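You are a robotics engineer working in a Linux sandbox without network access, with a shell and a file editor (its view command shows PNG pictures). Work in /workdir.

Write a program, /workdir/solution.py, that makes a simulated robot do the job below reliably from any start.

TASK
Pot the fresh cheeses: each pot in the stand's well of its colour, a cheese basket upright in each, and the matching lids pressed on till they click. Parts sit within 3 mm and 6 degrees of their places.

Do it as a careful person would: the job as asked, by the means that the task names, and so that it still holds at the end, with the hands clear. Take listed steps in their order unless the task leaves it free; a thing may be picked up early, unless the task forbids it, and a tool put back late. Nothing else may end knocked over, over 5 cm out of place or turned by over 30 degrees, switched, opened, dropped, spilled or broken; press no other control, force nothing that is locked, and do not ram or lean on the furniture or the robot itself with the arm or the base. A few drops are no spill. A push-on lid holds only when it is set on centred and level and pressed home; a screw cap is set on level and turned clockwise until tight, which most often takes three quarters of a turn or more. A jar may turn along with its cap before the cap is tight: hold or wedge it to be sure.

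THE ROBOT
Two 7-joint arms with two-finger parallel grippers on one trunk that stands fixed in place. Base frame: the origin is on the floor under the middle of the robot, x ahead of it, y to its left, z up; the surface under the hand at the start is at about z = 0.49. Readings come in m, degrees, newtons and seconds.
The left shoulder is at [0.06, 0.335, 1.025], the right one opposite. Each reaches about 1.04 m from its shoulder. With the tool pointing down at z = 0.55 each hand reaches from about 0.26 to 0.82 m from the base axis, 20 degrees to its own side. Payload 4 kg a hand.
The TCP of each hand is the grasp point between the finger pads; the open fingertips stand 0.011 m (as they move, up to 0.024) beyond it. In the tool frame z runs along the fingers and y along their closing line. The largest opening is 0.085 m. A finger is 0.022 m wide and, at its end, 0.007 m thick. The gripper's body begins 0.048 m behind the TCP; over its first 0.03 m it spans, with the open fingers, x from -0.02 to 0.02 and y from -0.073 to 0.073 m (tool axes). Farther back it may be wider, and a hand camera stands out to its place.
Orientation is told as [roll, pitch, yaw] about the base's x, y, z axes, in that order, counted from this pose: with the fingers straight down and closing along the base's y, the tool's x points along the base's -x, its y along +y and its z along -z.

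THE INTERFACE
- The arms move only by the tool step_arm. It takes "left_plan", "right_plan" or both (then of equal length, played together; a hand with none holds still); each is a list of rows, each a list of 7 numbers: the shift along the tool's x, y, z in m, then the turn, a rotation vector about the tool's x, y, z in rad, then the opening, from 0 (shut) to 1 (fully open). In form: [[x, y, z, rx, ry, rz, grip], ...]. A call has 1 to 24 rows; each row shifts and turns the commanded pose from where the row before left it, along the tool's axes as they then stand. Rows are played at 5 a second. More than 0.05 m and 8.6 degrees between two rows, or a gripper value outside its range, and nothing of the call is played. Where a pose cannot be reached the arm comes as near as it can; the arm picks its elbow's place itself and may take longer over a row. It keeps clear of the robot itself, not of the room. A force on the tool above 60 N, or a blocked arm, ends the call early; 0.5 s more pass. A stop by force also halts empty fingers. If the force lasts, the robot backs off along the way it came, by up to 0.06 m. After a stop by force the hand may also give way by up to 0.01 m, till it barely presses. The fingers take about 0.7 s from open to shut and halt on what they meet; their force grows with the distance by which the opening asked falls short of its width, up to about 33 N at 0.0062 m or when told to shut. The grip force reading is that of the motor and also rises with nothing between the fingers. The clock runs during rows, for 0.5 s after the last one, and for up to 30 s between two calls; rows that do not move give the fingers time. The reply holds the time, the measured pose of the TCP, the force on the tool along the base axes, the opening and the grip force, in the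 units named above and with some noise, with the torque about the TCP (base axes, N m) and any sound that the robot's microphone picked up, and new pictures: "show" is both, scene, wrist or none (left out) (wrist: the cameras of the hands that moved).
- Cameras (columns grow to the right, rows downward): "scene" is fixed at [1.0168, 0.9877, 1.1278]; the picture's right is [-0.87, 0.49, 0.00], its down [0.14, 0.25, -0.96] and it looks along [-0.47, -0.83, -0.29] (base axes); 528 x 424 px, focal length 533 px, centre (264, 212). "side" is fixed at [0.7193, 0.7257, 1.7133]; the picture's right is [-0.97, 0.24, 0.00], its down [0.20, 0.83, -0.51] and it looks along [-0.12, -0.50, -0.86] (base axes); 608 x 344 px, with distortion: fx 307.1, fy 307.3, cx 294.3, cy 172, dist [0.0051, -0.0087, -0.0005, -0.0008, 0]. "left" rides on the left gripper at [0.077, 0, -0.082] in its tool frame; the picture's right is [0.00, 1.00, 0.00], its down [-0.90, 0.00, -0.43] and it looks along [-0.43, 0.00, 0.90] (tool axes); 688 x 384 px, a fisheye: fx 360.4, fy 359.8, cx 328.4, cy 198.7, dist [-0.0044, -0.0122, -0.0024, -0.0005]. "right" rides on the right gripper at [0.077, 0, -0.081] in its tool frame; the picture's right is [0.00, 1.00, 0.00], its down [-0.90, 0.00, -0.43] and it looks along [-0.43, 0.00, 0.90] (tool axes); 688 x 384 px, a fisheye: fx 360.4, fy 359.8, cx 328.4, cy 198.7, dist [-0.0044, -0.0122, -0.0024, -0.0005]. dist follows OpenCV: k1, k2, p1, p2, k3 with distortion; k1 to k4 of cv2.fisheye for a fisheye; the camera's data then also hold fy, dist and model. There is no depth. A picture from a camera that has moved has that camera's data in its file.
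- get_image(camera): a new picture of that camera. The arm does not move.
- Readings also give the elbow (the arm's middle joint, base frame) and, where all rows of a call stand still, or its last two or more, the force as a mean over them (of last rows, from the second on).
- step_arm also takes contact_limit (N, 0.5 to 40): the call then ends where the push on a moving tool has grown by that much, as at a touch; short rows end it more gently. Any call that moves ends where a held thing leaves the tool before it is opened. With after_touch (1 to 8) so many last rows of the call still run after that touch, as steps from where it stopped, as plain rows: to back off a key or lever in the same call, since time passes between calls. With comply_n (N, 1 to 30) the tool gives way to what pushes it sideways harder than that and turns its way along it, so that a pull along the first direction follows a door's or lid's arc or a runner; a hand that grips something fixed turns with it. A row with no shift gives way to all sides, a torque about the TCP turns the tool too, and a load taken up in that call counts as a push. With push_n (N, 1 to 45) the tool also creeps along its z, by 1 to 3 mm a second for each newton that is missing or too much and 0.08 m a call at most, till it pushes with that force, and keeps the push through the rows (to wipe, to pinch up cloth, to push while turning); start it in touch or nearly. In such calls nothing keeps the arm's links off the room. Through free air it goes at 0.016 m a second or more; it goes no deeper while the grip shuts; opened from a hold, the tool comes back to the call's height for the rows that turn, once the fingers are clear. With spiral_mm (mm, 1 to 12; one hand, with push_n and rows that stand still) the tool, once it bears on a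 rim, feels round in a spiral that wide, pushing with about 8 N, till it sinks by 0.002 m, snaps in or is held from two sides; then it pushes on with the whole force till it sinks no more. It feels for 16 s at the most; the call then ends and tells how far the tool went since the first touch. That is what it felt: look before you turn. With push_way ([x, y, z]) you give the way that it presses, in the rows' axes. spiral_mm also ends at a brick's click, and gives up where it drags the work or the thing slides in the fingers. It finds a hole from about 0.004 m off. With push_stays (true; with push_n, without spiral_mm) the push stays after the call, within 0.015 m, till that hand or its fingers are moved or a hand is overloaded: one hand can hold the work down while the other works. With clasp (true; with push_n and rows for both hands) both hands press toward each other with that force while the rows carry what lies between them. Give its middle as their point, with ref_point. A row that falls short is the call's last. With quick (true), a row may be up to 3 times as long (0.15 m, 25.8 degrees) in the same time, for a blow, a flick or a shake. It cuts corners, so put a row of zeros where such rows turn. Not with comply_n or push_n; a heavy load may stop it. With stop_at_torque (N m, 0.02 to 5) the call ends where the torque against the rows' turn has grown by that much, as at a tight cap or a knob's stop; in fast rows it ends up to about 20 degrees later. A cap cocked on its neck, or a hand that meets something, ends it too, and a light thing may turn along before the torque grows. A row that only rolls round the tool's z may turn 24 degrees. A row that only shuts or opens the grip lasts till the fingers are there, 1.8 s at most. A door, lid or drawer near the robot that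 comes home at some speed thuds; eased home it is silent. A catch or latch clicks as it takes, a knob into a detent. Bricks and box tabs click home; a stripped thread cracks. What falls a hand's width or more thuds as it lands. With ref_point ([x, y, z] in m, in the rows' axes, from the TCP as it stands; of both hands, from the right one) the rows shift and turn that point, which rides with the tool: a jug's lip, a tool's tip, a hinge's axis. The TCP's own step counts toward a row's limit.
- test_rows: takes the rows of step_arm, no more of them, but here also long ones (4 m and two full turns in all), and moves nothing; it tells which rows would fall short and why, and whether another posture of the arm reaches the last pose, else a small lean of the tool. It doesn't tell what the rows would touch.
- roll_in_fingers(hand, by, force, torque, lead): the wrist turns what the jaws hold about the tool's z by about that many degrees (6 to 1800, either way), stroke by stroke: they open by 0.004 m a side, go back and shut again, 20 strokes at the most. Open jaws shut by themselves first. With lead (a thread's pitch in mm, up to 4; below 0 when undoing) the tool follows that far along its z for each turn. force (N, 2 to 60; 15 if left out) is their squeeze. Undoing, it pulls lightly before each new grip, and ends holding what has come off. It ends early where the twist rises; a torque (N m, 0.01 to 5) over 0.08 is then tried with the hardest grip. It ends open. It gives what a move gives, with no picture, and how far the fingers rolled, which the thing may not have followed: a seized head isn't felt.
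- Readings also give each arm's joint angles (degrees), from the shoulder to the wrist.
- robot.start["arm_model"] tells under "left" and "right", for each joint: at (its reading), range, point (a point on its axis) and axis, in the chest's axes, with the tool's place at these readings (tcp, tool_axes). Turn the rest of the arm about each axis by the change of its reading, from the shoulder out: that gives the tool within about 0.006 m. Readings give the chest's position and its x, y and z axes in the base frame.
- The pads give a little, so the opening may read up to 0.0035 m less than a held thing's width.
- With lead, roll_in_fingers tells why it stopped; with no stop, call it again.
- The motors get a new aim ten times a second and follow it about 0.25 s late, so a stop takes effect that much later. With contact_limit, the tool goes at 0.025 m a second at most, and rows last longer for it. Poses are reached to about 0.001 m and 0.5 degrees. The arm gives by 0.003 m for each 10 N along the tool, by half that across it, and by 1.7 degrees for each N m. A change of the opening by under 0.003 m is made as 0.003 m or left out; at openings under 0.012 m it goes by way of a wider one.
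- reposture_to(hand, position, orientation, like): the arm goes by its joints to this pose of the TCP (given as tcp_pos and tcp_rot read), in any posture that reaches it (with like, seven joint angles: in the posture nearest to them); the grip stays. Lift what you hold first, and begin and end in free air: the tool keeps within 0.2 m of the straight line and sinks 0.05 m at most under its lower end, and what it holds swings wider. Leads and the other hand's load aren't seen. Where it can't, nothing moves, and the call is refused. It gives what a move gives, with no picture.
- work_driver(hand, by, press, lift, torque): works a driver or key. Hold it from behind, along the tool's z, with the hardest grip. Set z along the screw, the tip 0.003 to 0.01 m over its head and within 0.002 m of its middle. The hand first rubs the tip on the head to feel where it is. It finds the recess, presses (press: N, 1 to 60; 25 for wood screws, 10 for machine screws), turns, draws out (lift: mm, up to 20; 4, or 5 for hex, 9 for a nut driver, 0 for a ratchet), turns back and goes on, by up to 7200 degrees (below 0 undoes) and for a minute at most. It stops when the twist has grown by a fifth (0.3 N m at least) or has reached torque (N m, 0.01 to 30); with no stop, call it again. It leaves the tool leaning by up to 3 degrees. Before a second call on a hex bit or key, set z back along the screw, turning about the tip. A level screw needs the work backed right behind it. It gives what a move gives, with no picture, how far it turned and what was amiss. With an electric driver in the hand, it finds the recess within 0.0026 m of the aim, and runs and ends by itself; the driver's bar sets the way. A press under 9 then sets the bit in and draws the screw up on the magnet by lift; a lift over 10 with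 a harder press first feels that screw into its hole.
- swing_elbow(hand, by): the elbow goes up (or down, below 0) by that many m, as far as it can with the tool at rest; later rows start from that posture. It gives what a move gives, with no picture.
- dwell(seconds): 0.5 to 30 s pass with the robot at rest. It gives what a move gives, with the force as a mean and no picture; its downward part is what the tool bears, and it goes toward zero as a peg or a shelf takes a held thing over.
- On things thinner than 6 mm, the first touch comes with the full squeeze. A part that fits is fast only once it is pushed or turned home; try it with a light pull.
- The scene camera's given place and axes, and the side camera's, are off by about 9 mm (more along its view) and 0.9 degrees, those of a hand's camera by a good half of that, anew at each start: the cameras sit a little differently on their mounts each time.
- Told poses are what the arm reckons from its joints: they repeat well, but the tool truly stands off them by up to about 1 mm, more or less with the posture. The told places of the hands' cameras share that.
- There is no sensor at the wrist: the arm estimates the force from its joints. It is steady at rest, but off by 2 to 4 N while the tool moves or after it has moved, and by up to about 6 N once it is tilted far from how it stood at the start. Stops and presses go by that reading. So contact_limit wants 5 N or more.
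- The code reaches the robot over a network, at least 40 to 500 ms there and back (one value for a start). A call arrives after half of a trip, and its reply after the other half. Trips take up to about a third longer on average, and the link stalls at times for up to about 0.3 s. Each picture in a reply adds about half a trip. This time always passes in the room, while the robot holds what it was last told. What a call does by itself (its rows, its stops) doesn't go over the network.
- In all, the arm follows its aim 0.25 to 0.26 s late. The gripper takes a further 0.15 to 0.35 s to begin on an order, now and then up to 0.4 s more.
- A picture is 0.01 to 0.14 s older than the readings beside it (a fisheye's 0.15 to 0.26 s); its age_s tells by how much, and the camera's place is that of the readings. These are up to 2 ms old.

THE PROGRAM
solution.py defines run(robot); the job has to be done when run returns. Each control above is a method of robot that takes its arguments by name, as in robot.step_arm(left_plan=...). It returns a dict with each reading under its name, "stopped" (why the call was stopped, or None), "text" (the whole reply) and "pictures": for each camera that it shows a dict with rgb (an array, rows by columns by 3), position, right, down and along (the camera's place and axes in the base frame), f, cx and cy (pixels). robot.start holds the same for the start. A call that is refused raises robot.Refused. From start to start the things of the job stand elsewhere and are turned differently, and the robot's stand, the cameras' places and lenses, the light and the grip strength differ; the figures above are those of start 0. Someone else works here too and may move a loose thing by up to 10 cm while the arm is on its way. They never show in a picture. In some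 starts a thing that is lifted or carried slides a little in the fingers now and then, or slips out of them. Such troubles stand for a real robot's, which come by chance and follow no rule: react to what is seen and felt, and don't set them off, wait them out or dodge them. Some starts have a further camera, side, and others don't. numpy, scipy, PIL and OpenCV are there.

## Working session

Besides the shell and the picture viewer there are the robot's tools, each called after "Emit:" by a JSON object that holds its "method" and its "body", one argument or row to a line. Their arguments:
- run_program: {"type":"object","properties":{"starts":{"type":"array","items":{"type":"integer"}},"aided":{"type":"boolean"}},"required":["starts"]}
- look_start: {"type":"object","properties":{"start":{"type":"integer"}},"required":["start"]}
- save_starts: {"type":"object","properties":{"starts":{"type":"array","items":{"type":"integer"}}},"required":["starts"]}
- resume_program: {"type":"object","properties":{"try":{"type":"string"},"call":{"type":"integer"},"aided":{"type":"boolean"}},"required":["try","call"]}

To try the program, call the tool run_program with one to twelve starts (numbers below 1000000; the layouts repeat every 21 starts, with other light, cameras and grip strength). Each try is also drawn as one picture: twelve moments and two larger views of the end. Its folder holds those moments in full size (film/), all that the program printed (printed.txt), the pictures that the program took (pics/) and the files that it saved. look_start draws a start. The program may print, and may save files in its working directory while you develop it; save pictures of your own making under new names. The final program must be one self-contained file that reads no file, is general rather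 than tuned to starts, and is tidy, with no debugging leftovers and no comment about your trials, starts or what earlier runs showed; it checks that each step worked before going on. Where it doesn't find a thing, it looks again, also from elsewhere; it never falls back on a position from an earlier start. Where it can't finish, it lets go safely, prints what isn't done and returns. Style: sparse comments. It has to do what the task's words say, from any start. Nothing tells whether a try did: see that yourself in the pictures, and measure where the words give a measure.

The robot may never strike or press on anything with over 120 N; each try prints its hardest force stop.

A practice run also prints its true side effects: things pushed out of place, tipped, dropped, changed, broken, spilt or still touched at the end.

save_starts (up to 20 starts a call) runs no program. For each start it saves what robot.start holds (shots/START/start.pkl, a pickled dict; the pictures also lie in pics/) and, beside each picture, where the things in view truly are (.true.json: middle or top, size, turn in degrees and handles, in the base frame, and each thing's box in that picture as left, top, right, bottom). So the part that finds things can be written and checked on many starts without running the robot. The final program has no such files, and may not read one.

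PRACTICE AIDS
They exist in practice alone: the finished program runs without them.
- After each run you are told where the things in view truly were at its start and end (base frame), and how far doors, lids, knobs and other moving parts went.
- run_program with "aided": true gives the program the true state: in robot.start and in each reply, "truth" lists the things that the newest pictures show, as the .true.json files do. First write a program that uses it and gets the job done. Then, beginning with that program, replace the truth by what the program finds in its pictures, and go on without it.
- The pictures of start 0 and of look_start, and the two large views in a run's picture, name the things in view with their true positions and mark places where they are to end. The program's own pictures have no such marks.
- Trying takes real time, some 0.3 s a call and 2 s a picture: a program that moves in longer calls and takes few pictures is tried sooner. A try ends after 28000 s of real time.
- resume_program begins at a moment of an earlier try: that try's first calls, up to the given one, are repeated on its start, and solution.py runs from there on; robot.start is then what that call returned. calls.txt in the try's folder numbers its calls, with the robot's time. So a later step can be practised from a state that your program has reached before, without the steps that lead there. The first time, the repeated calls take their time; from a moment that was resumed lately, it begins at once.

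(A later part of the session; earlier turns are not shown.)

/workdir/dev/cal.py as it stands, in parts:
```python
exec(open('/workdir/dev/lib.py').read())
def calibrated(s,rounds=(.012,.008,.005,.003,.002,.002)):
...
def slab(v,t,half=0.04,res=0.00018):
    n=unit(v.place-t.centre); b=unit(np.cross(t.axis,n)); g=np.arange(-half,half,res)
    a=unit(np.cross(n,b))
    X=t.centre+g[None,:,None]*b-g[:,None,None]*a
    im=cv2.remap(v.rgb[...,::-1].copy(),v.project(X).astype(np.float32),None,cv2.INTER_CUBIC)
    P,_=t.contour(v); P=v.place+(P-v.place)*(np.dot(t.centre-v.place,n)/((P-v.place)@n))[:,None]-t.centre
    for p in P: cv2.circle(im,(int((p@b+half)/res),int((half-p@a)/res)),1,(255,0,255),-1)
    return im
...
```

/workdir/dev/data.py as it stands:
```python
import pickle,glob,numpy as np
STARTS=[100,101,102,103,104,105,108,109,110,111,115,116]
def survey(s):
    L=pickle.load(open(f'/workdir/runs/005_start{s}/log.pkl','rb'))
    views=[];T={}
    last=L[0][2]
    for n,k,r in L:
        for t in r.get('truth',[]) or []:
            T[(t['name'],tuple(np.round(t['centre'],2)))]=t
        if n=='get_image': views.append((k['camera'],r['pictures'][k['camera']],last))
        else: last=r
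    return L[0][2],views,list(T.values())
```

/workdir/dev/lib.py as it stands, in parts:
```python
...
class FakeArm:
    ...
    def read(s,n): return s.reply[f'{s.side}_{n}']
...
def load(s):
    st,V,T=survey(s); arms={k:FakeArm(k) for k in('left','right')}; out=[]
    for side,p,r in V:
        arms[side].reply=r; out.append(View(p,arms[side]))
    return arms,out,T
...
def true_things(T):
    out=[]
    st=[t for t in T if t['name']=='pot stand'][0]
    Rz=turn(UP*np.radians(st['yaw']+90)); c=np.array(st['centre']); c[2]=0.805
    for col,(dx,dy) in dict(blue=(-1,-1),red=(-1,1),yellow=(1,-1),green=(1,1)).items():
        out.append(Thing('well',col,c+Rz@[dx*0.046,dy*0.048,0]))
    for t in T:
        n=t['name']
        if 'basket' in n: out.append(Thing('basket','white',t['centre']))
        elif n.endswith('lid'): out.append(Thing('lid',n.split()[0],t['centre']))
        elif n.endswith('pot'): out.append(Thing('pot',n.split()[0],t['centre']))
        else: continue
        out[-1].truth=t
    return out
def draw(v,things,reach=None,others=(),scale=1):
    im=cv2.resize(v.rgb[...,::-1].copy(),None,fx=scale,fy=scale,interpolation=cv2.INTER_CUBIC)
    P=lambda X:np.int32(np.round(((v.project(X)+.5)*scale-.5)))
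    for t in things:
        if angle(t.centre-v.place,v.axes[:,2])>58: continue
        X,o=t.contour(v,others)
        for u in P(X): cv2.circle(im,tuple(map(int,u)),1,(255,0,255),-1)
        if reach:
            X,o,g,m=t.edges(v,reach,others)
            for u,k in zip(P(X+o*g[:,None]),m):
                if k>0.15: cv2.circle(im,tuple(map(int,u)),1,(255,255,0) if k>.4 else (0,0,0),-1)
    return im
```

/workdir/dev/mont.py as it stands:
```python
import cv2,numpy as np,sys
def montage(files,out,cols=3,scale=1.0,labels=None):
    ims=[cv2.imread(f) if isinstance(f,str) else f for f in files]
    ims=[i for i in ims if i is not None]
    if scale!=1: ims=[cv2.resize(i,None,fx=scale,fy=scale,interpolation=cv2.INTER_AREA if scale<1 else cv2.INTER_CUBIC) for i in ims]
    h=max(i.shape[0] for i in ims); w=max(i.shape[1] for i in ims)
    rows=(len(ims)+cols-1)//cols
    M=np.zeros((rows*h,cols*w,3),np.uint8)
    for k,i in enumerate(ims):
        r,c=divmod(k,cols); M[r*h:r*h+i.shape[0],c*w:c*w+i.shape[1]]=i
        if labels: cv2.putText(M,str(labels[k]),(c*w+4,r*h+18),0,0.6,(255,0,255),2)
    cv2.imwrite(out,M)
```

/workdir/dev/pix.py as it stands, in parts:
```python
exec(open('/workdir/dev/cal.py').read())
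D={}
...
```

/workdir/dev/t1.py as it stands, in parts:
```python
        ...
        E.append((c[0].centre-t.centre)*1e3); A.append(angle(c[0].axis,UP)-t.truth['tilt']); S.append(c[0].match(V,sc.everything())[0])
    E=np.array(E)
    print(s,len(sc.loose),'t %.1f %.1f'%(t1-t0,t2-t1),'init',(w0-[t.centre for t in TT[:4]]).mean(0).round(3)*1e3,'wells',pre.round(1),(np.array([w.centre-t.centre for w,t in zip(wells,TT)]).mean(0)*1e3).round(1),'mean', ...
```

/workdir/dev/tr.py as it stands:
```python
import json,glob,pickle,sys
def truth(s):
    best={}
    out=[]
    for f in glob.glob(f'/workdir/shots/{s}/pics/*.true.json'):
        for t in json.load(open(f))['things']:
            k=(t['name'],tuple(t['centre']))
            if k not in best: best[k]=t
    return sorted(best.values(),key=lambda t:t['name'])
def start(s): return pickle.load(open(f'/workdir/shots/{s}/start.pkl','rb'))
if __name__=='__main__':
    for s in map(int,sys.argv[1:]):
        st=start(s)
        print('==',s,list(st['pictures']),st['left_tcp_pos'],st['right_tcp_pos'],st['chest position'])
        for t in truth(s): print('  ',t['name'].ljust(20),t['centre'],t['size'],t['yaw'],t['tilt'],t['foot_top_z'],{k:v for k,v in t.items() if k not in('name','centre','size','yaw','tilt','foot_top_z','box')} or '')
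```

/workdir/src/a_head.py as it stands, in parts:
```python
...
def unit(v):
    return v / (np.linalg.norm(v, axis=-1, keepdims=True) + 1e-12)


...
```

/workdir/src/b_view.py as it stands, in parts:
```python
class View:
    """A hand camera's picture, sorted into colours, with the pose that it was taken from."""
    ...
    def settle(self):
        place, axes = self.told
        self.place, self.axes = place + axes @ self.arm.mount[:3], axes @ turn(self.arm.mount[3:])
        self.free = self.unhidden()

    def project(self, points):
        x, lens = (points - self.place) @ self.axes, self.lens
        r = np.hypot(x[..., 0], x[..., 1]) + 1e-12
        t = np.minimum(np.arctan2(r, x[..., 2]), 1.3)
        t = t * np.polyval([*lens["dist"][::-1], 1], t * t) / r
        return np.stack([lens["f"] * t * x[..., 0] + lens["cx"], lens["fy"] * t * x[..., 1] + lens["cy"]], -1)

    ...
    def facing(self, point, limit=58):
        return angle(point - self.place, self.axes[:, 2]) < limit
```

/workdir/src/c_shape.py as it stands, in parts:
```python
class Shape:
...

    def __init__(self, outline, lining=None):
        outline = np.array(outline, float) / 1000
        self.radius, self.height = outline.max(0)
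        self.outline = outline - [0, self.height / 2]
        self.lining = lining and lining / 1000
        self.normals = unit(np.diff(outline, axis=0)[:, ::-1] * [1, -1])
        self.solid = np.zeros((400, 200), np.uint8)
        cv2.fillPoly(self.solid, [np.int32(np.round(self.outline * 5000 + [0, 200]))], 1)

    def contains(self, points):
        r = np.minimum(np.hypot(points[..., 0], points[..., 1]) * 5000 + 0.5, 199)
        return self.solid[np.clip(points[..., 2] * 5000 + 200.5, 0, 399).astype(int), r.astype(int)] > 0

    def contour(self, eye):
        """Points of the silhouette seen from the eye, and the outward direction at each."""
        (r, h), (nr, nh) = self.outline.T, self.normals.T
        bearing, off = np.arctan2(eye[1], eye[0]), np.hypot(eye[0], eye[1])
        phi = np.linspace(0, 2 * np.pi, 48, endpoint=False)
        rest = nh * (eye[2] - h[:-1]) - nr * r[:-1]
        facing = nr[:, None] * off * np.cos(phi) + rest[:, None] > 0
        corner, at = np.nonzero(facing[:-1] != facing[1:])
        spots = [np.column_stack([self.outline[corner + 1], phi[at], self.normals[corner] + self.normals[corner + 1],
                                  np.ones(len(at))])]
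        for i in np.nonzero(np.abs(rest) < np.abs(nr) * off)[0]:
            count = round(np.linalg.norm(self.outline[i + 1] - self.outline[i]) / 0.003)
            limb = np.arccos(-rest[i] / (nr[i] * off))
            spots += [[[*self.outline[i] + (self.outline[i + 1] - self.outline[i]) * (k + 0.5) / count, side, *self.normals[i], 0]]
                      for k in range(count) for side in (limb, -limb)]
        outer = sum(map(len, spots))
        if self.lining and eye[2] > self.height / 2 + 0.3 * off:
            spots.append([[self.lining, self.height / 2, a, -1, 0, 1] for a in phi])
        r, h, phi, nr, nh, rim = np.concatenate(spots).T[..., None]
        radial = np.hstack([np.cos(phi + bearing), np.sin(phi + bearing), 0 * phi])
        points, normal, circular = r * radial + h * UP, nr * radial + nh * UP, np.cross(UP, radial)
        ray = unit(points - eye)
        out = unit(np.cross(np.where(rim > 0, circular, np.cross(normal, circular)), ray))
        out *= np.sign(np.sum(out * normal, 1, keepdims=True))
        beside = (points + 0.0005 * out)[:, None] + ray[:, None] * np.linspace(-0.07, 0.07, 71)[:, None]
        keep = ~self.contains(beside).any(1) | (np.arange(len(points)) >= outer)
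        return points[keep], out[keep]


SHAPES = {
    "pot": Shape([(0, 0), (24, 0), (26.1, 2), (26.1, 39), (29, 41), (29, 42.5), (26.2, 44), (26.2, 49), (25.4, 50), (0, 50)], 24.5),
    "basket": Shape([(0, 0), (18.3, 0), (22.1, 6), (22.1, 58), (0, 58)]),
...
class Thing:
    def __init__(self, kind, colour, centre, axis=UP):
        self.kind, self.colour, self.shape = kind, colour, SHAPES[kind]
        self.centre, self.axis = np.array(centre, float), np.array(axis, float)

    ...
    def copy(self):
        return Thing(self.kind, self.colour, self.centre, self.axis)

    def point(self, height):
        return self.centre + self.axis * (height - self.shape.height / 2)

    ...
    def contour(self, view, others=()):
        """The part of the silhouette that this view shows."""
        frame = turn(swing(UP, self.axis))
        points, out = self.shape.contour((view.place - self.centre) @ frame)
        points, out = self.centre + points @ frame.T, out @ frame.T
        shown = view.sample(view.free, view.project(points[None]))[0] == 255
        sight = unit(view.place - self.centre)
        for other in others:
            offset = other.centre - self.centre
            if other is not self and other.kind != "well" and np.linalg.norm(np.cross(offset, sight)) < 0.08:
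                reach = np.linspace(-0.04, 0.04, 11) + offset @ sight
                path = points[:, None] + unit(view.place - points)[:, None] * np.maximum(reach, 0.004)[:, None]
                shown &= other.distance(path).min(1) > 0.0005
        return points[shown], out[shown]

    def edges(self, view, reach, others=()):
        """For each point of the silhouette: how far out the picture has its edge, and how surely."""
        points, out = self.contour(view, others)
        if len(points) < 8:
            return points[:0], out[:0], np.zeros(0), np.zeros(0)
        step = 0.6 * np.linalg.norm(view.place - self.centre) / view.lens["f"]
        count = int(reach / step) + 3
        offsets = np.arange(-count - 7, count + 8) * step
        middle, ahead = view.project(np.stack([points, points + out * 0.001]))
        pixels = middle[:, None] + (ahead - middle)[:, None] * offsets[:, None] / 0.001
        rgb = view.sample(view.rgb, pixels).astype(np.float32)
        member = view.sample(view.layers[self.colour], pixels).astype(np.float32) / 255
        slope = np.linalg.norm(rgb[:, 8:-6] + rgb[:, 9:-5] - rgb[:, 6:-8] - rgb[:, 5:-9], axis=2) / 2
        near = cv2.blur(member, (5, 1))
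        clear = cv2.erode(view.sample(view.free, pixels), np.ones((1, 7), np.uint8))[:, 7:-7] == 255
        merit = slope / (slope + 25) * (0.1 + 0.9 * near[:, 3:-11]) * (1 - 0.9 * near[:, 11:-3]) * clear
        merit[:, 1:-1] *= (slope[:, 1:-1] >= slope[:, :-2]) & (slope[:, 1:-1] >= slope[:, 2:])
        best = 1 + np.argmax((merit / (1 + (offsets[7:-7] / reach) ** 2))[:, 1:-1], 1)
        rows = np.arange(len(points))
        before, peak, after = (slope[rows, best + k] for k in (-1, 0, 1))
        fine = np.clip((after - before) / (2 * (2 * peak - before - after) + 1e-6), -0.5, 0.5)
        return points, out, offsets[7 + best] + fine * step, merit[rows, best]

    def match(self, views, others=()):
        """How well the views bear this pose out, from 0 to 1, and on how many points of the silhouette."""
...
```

View /workdir/v/a.png

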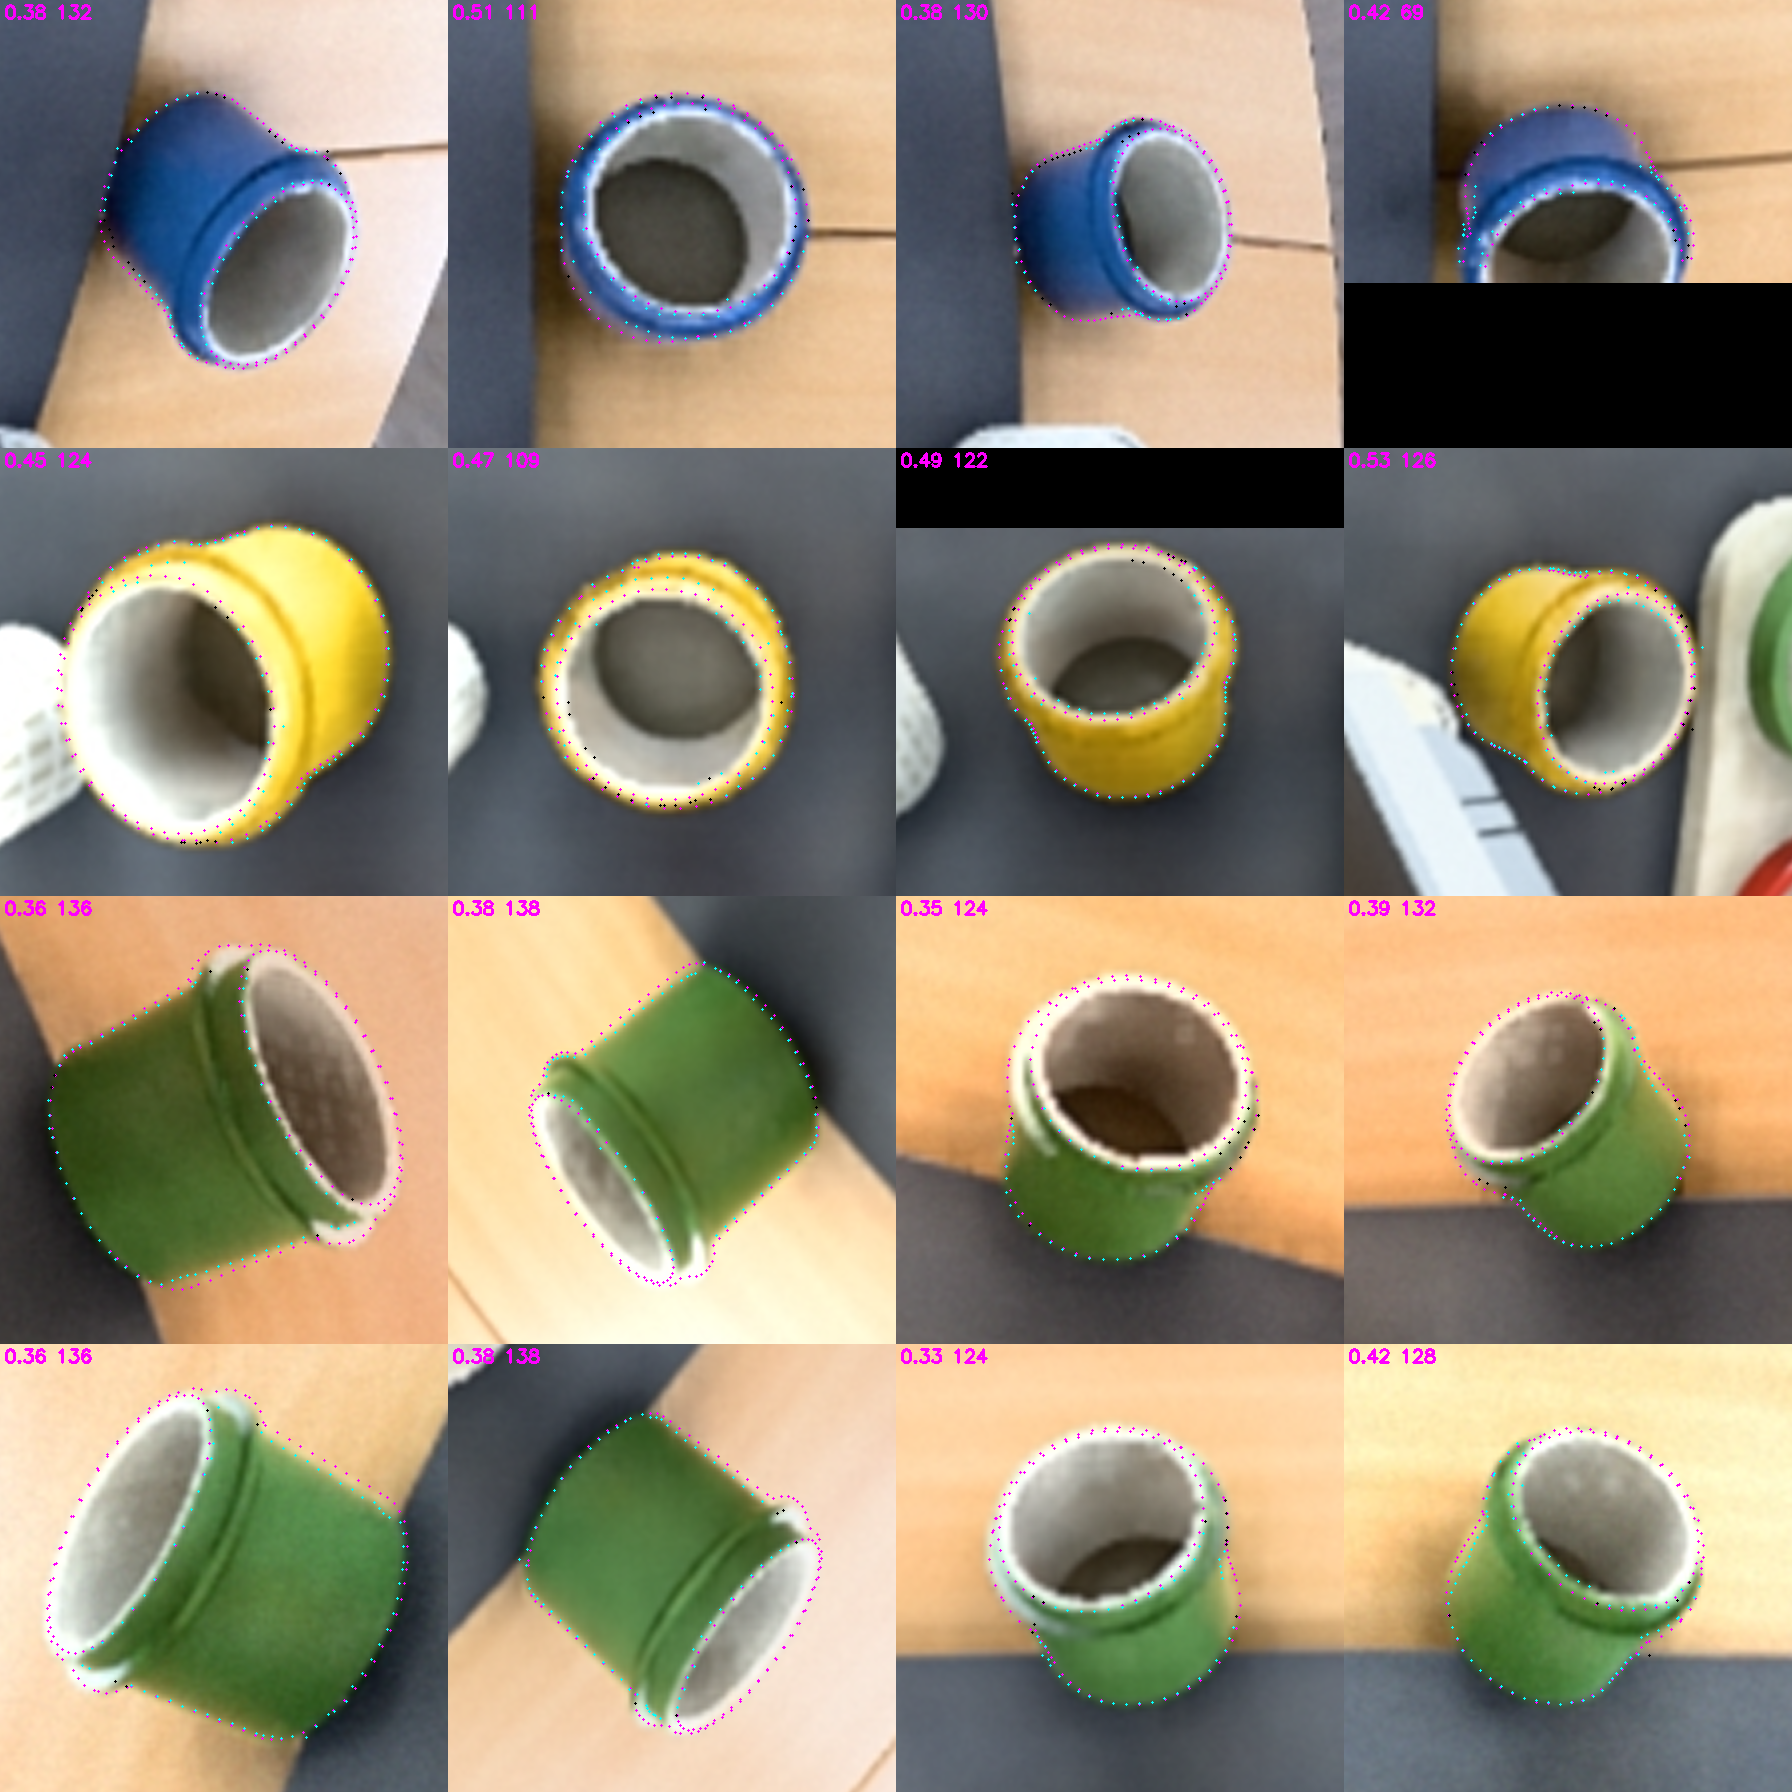

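```bash
cd /workdir; python3 - <<'E'
s=open('/workdir/src/c_shape.py').read()
s=s.replace('def __init__(self, outline, lining=None):','def __init__(self, outline, bore=0.0):').replace('self.lining = lining and lining / 1000','self.bore = bore / 1000')
s=s.replace('''"""Points of the silhouette seen from the eye, and the outward direction at each."""''','''"""Points of the silhouette and of the mouth seen from the eye, the way out at each, and which are the mouth's."""''')
s=s.replace('''        if self.lining and eye[2] > self.height / 2 + 0.3 * off:
            spots.append([[self.lining, self.height / 2, a, -1, 0, 1] for a in phi])
''','''        if self.bore and eye[2] > self.height / 2 + 0.3 * off:
            spots.append([[self.bore, self.height / 2, a, -1, 0, 1] for a in phi])
''')
s=s.replace('''        keep = ~self.contains(beside).any(1) | (np.arange(len(points)) >= outer)
        return points[keep], out[keep]
''','''        mouth = np.arange(len(points)) >= outer
        keep = ~self.contains(beside).any(1) | mouth
        if mouth.any():
            top = points + ray * (self.height / 2 - points[:, 2:]) / ray[:, 2:]
            keep &= mouth | (np.hypot(top[:, 0], top[:, 1]) > self.bore + 0.0045)
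        return points[keep], out[keep], mouth[keep]
''')
s=s.replace('(25.4, 50), (0, 50)], 24.5)','(25.4, 50), (0, 50)], 23.3)')
s=s.replace('''        points, out = self.shape.contour(''','''        points, out, mouth = self.shape.contour(''').replace('return points[shown], out[shown]','return points[shown], out[shown], mouth[shown]')
s=s.replace('''        points, out = self.contour(view, others)''','''        points, out, mouth = self.contour(view, others)''')
s=s.replace('''        slope = np.linalg.norm(rgb[:, 8:-6] + rgb[:, 9:-5] - rgb[:, 6:-8] - rgb[:, 5:-9], axis=2) / 2
        near = cv2.blur(member, (5, 1))
''','''        change = (rgb[:, 8:-6] + rgb[:, 9:-5] - rgb[:, 6:-8] - rgb[:, 5:-9]) / 2
        slope = np.where(mouth[:, None], np.maximum(-change.sum(2) / 1.7, 0), np.linalg.norm(change, axis=2))
        near = cv2.blur(member, (5, 1))
        inside, outside = np.maximum(near[:, 3:-11], 0.8 * mouth[:, None]), near[:, 11:-3]
''').replace('(0.1 + 0.9 * near[:, 3:-11]) * (1 - 0.9 * near[:, 11:-3])','(0.1 + 0.9 * inside) * (1 - 0.9 * outside)')
open('/workdir/src/c_shape.py','w').write(s)
for f in('dev/lib.py','dev/cal.py'):
    s=open(f).read().replace('X,o=t.contour(v,others)','X,o,_=t.contour(v,others)').replace('P,_=t.contour(v)','P,_,_=t.contour(v)'); open(f,'w').write(s)
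s=open('dev/t1.py').read().replace("    E=np.array(E)","    E=np.array(E); bad=[str(t) for t,a in zip(TT[4:],A) if abs(a)>5]").replace("np.abs(A).max().round(1),","np.max([abs(a) for a in A if abs(a)<90]).round(1),bad,"); open('dev/t1.py','w').write(s)
E
python3 - <<'E'
exec(open('dev/cal.py').read())
G=[]
for s in (100,102,109,111,104):
    arms,V,TT=calibrated(s)
    for t in TT:
        if t.kind=='pot':
            for v in V:
                if v.facing(t.centre):
                    X,o,m=t.contour(v,TT); 
                    if len(X)<8: continue
                    _,_,g,me=t.edges(v,.002,TT); G+=[(a,b) for a,b in zip(g[m],me[m])]
G=np.array(G); print(np.percentile(G[G[:,1]>.2,0]*1e3,[10,25,50,75,90]),np.percentile(G[:,1],[10,25,50,75]))
E
python3 dev/t1.py
```

```text
[0.012 0.574 1.223 1.801 2.209] [0.488 0.606 0.66  0.703]
100 12 t 0.5 12.6 init [-5. -3. -8.] wells [-0.1 -0.4 -0.4] [-0.5 -0.3  0.5] mean [-0.4 -0.4  0.6] max [0.7 0.6 1.8] tilt 2.8 [] score 0.51 0.74
101 12 t 0.5 12.2 init [-2.  4. -8.] wells [ 1.   0.6 -1.5] [ 1.   0.5 -1.5] mean [ 1.3  0.6 -2. ] max [1.2 1.  2.1] tilt 2.7 ['yellow lid'] score 0.54 0.76
102 12 t 0.5 13.0 init [-6.  5. -8.] wells [ 0.2 -0.4  0. ] [ 0.3 -0.5 -0.5] mean [ 0.4 -0.5 -0.6] max [0.6 0.5 0.8] tilt 1.5 ['yellow lid'] score 0.58 0.8
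103 12 t 0.5 11.2 init [3. 0. 2.] wells [ 0.1 -1.4 -2.3] [-0.1 -0.7 -0. ] mean [ 0.  -0.5 -0.3] max [0.4 1.3 2. ] tilt 1.8 ['yellow lid'] score 0.6 0.75
104 12 t 0.5 11.8 init [0. 0. 2.] wells [-0.7 -0.6  1.3] [-0.5 -0.6  0.3] mean [-0.3 -0.3 -0. ] max [0.4 1.  1.8] tilt 3.1 ['red lid', 'yellow lid'] score 0.57 0.74
105 12 t 0.5 12.7 init [ 4.  0. -8.] wells [-0.1 -1.  -0.3] [ 0.1 -0.9 -0.1] mean [ 0.3 -0.7 -0. ] max [0.5 0.7 5.8] tilt 4.4 ['basket'] score 0.51 0.76
108 12 t 0.5 15.9 init [-4.  4. -8.] wells [-0.1  0.2  0.7] [ 0.   0.1 -0.5] mean [ 0.1  0.1 -0.4] max [0.6 1.  5.9] tilt 2.0 ['basket', 'red lid'] score 0.64 0.8
109 12 t 1.0 15.9 init [ 7.  4. 12.] wells [0.5 0.  1.1] [ 0.6 -0.2  0.6] mean [ 0.4 -0.4  0.5] max [0.7 0.9 6.2] tilt 1.8 ['basket', 'green lid', 'yellow lid'] score 0.53 0.72
110 12 t 0.4 9.6 init [ 0. -2.  2.] wells [-0.7 -0.2  0.8] [-0.5 -0.3  0.2] mean [-0.4 -0.2 -0.1] max [0.7 0.6 2. ] tilt 3.6 ['green lid'] score 0.57 0.76
111 12 t 0.4 12.0 init [ -4.  -1. -18.] wells [ 0.4 -0.4 -2.9] [ 0.6 -0.5 -1.7] mean [ 0.9 -0.8 -1.7] max [0.5 0.3 1.5] tilt 1.6 ['red lid', 'yellow lid'] score 0.58 0.77
115 12 t 0.4 9.6 init [-8.  2. -8.] wells [-1.   0.4 -0.1] [-0.7  0.3  0.7] mean [-0.5  0.5  0.7] max [0.8 1.5 2.8] tilt 2.8 [] score 0.54 0.71
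116 12 t 0.4 10.4 init [-1. -2.  2.] wells [0.  0.2 2.1] [-0.2  0.3  0.8] mean [-0.2 -0.1  0.9] max [1.1 1.1 5.8] tilt 3.7 ['basket'] score 0.45 0.71
```

```bash
cd /workdir; cat > dev/close.py <<'E'
exec(open('/workdir/dev/cal.py').read())
L=pickle.load(open('runs/004_start0/log.pkl','rb'))
arm=FakeArm('left'); VV={}
for i,d in enumerate(L):
    if d['cam']=='left': arm.reply=d; VV[i]=View(d['pictures']['left'],arm)
from tr import truth
TT=true_things(truth(0)); W=TT[:4]
th=[t for t in TT if t.kind=='well' or t.truth['tilt']<2]
fit([[t] for t in th],[VV[i] for i in range(13,22)],COARSE+FINE,np.diag([.0004,.0004,.0002,0,0,0]),th,[arm])
for v in VV.values(): v.settle()
E
python3 - <<'E'
exec(open('dev/close.py').read())
print(arm.mount*1e3)
ims=[]
for i,name in((21,'red cheese pot'),(24,'red cheese pot'),(25,'red cheese pot'),(31,'basket'),(32,'basket'),(38,'green pot lid'),(39,'green pot lid')):
    v=VV[i]; p,R=v.tool
    tr=min([t for t in L[i]['truth'] if name in t['name']],key=lambda t:np.linalg.norm(t['centre']-p))
    t=true_things([tr,dict(name='pot stand',yaw=0,centre=[0,0,0])])[-1]
    if t.kind=='pot':
        X,o,m=t.contour(v); _,_,g,me=t.edges(v,.004); print('bore gap',np.percentile(g[m]*1e3,[10,50,90]))
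    c=t.centre.copy(); fit([[t]],[v],FINE,FREE)
    print(i,t,(t.centre-c)*1e3,R.T@t.axis,tr['tilt'],t.match([v]))
    if i!=21: ims.append(draw(v,[t],.002,(),3)[450:,600:1350])
montage(ims,'v/a.png',3,.85)
E
```

```text
[ 2.404 -3.578  0.71   6.787 11.073  6.11 ]
bore gap [-0.294  1.174  2.193]
21 red pot [ 0.783  0.227 -6.096] [-0.034  0.005 -0.999] 0 (np.float64(0.754985992060196), 89)
bore gap [-0.704 -0.117  2.12 ]
24 red pot [ 1.091  0.636 -3.432] [-0.014  0.004 -1.   ] 0 (np.float64(0.8644509698865604), 86)
bore gap [-0.85   0.062  1.67 ]
25 red pot [ 1.203  0.425 -2.949] [-0.01   0.003 -1.   ] 0 (np.float64(0.8506437636253277), 86)
31 basket [-0.633  0.646 -0.277] [ 0.017  0.005 -1.   ] 0 (np.float64(0.9059801959360703), 58)
32 basket [-0.944  1.072 -0.819] [ 0.009  0.007 -1.   ] 0 (np.float64(0.5780223534258722), 59)
38 green lid [ 0.222  0.488 -2.851] [-0.076 -0.013 -0.997] 0 (np.float64(0.5509124915792831), 45)
39 green lid [ 0.568  0.902 -2.957] [-0.072 -0.02  -0.997] 0 (np.float64(0.5503334116985318), 45)
```

View /workdir/v/a.png

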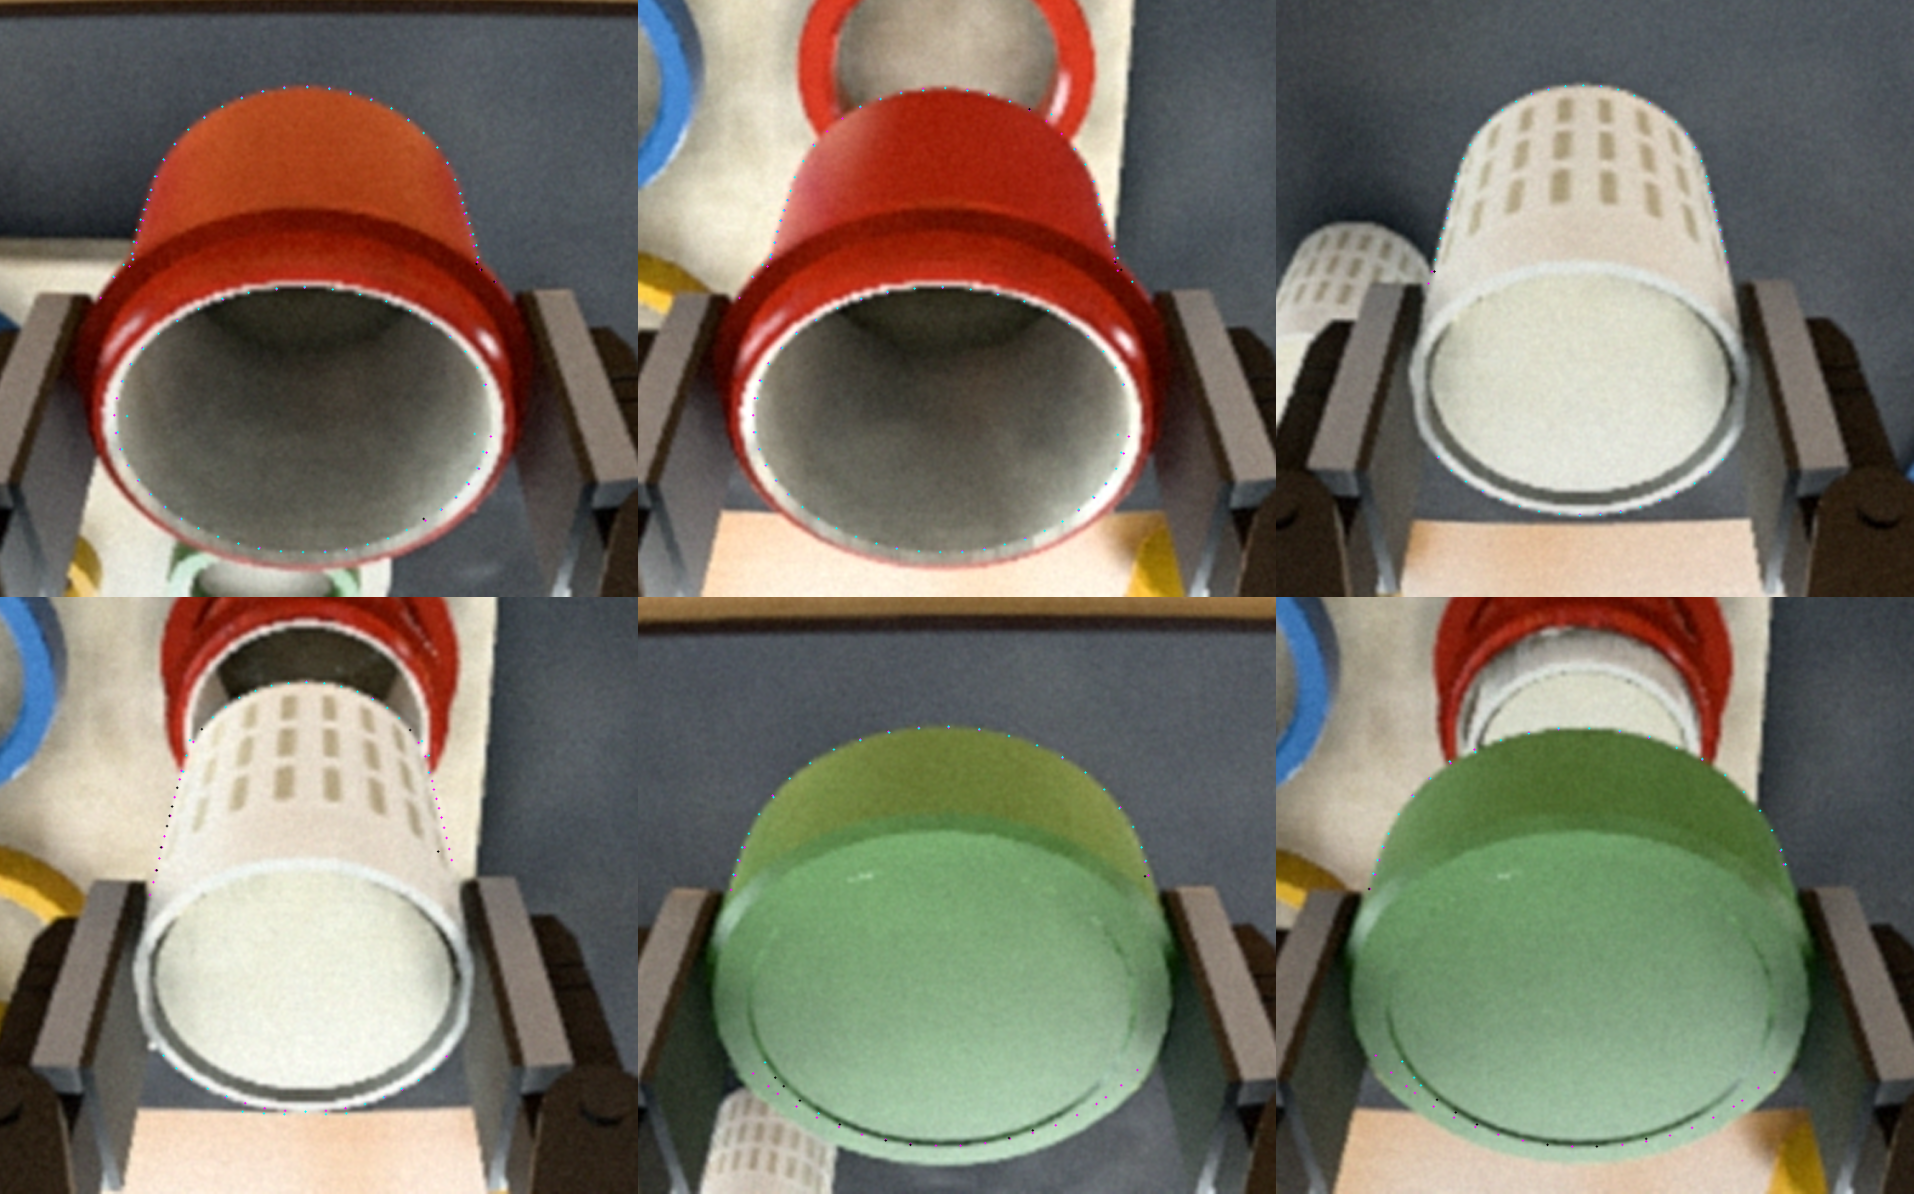

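```bash
cd /workdir; python3 - <<'E'
exec(open('dev/close.py').read())
ims=[]
for i,name in((21,'red cheese pot'),(24,'red cheese pot'),(28,'basket'),(31,'basket'),(35,'green pot lid'),(38,'green pot lid')):
    v=VV[i]; p,R=v.tool
    tr=min([t for t in L[i]['truth'] if name in t['name']],key=lambda t:np.linalg.norm(t['centre']-p))
    t=true_things([tr,dict(name='pot stand',yaw=0,centre=[0,0,0])])[-1]
    print(i,tr['centre'],tr['foot_top_z'],p,R.T@(t.centre-p),L[i]['left_grip_width'])
    g=np.arange(-.036,.036,.00012); top=t.point(t.shape.height)
    X=top+np.stack(np.broadcast_arrays(g[:,None],g[None],0),-1)
    im=cv2.remap(v.rgb[...,::-1].copy(),v.project(X).astype(np.float32),None,cv2.INTER_CUBIC)
    for r in range(18,32,2):
        for a in range(0,360,30): cv2.ellipse(im,(300,300),(int(r/.12),)*2,0,a-(3 if r%10==0 else 1),a+(3 if r%10==0 else 1),(255,0,255),1)
    ims.append(im)
montage(ims[::2]+ims[1::2],'v/a.png',3,1)
E
```

```text
21 [0.457, 0.245, 0.809] [0.784, 0.834] [0.456 0.245 0.92 ] [-0.001 -0.     0.111] 0.0772
24 [0.456, 0.245, 0.905] [0.88, 0.93] [0.457 0.245 0.93 ] [ 0.001 -0.     0.025] 0.0576
28 [0.562, 0.424, 0.813] [0.784, 0.842] [0.562 0.424 0.92 ] [-0.     0.001  0.107] 0.0764
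31 [0.562, 0.423, 0.892] [0.863, 0.921] [0.562 0.423 0.929] [-0.    -0.     0.037] 0.0436
35 [0.451, 0.421, 0.795] [0.784, 0.807] [0.45  0.42  0.921] [-0.002  0.001  0.126] 0.0764
38 [0.451, 0.421, 0.915] [0.903, 0.927] [0.451 0.421 0.93 ] [ 0.    -0.     0.015] 0.0588
```

View /workdir/v/a.png

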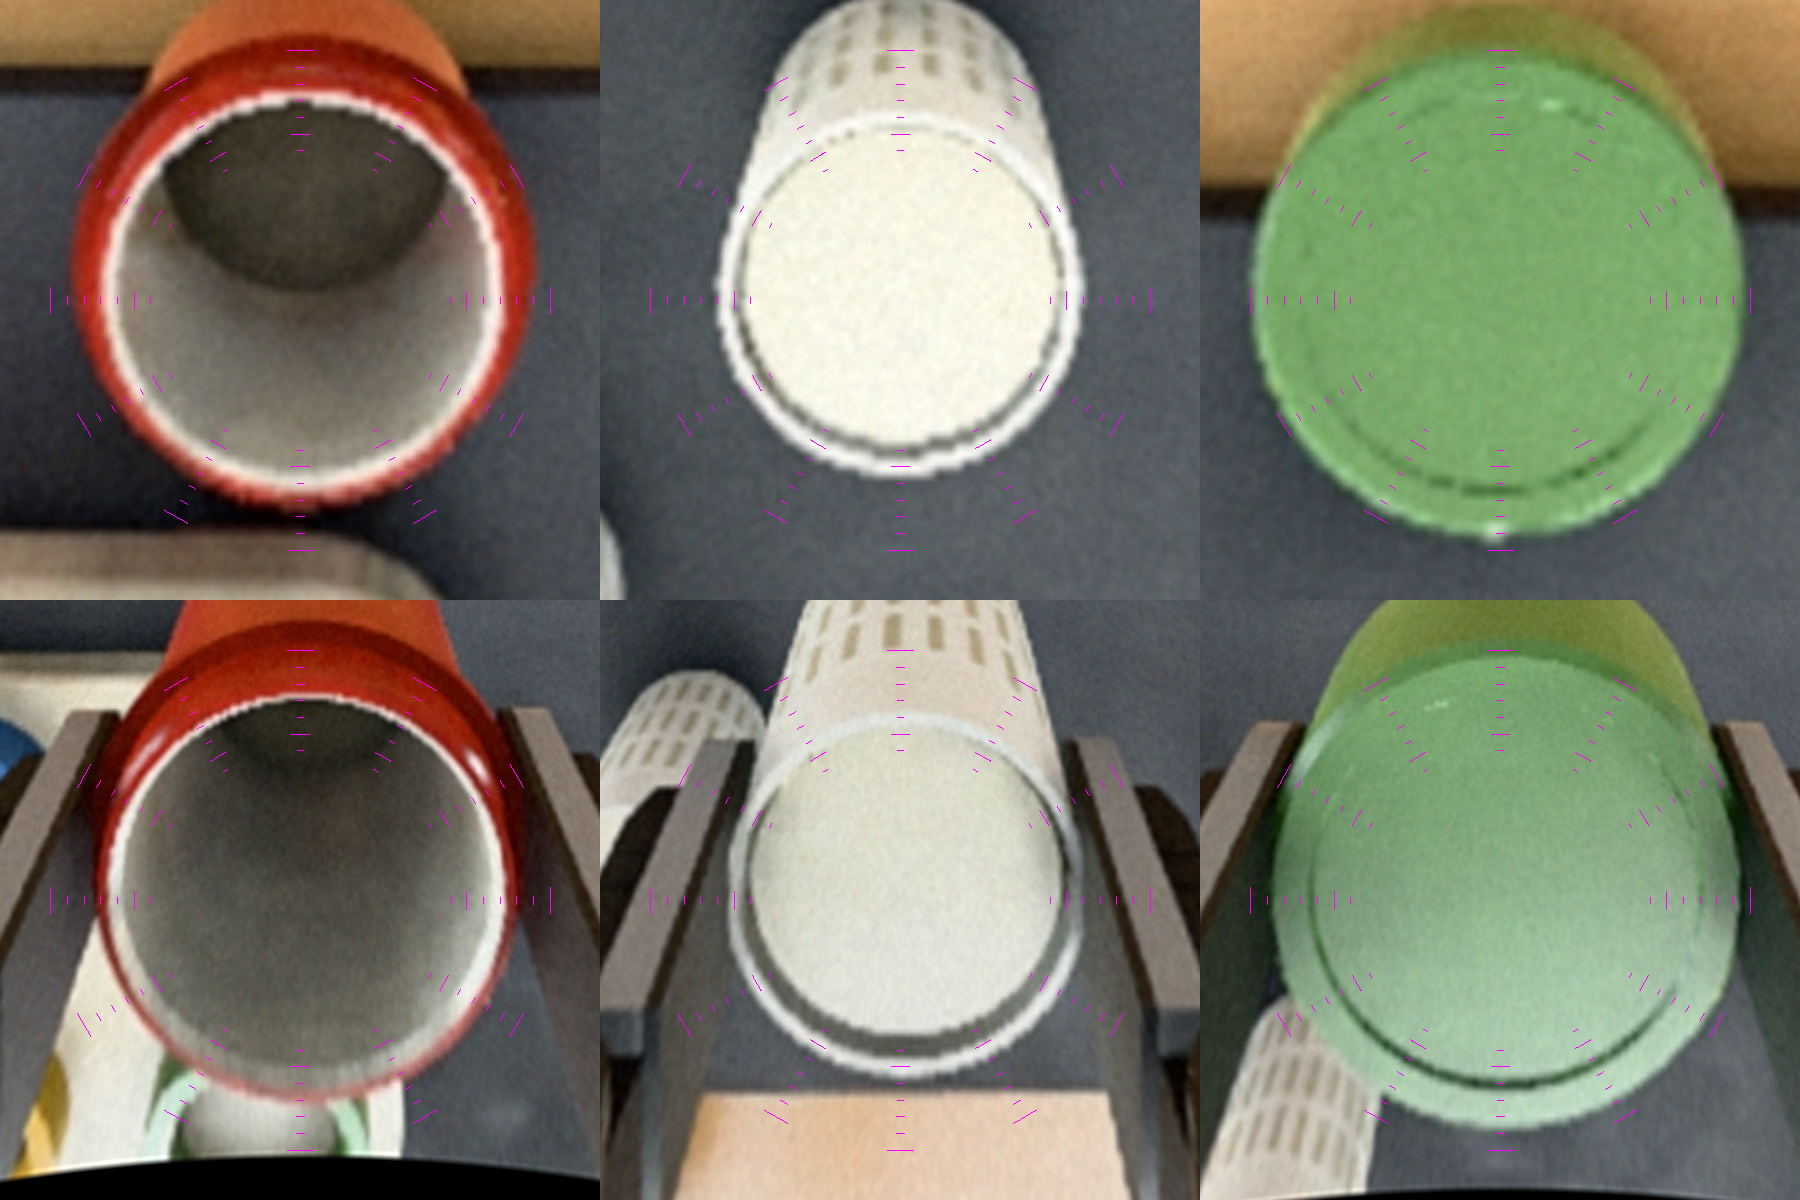

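```bash
cd /workdir; python3 - <<'E'
exec(open('dev/close.py').read())
import itertools
# mouth radius / height that make free fits agree with the truth
sets=[calibrated(s) for s in (100,102,109,111,104)]
sh=SHAPES['pot']
A=[];b=[]
for arms,V,TT in sets+[(None,[VV[i] for i in range(13,22)],th)]:
    for t in TT:
        if t.kind!='pot' or t.truth['tilt']>2: continue
        for v in V:
            if not v.facing(t.centre): continue
            sh.bore=0.0225
            X,o,m=t.contour(v,TT)
            if len(X)<8: continue
            _,_,g,me=t.edges(v,.002,TT); k=m&(me>.4)
            rad=unit((X-t.centre)*[1,1,0]); px=np.linalg.norm(v.place-t.centre)/v.lens['f']
            near=rad@unit(v.place-t.centre)
            A+=[[a,c,px*1e3,n] for a,c,n in zip(np.sum(o*rad,1)[k],o[k,2],near[k])]; b+=list(g[k]*1e3)
A=np.array(A);b=np.array(b)
for name,k in(('near',A[:,3]>0.1),('far',A[:,3]<-0.1),('all',A[:,3]<9)):
    for cols in([0,1],[0,1,2]):
        x=np.linalg.lstsq(A[k][:,cols],b[k],rcond=None)[0]; print(name,k.sum(),x,np.std(b[k]-A[k][:,cols]@x))
E
```

```text
near 2224 [-0.423 -1.324] 0.5177467285569008
near 2224 [ 0.505 -2.216  1.216] 0.460147599607318
far 1665 [-0.486 -1.422] 0.7316967517661775
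far 1665 [ 0.033 -0.829  0.755] 0.7144503458589129
all 4696 [-0.502 -1.429] 0.6156087074759307
all 4696 [ 0.121 -1.445  0.594] 0.5947050627177989
```

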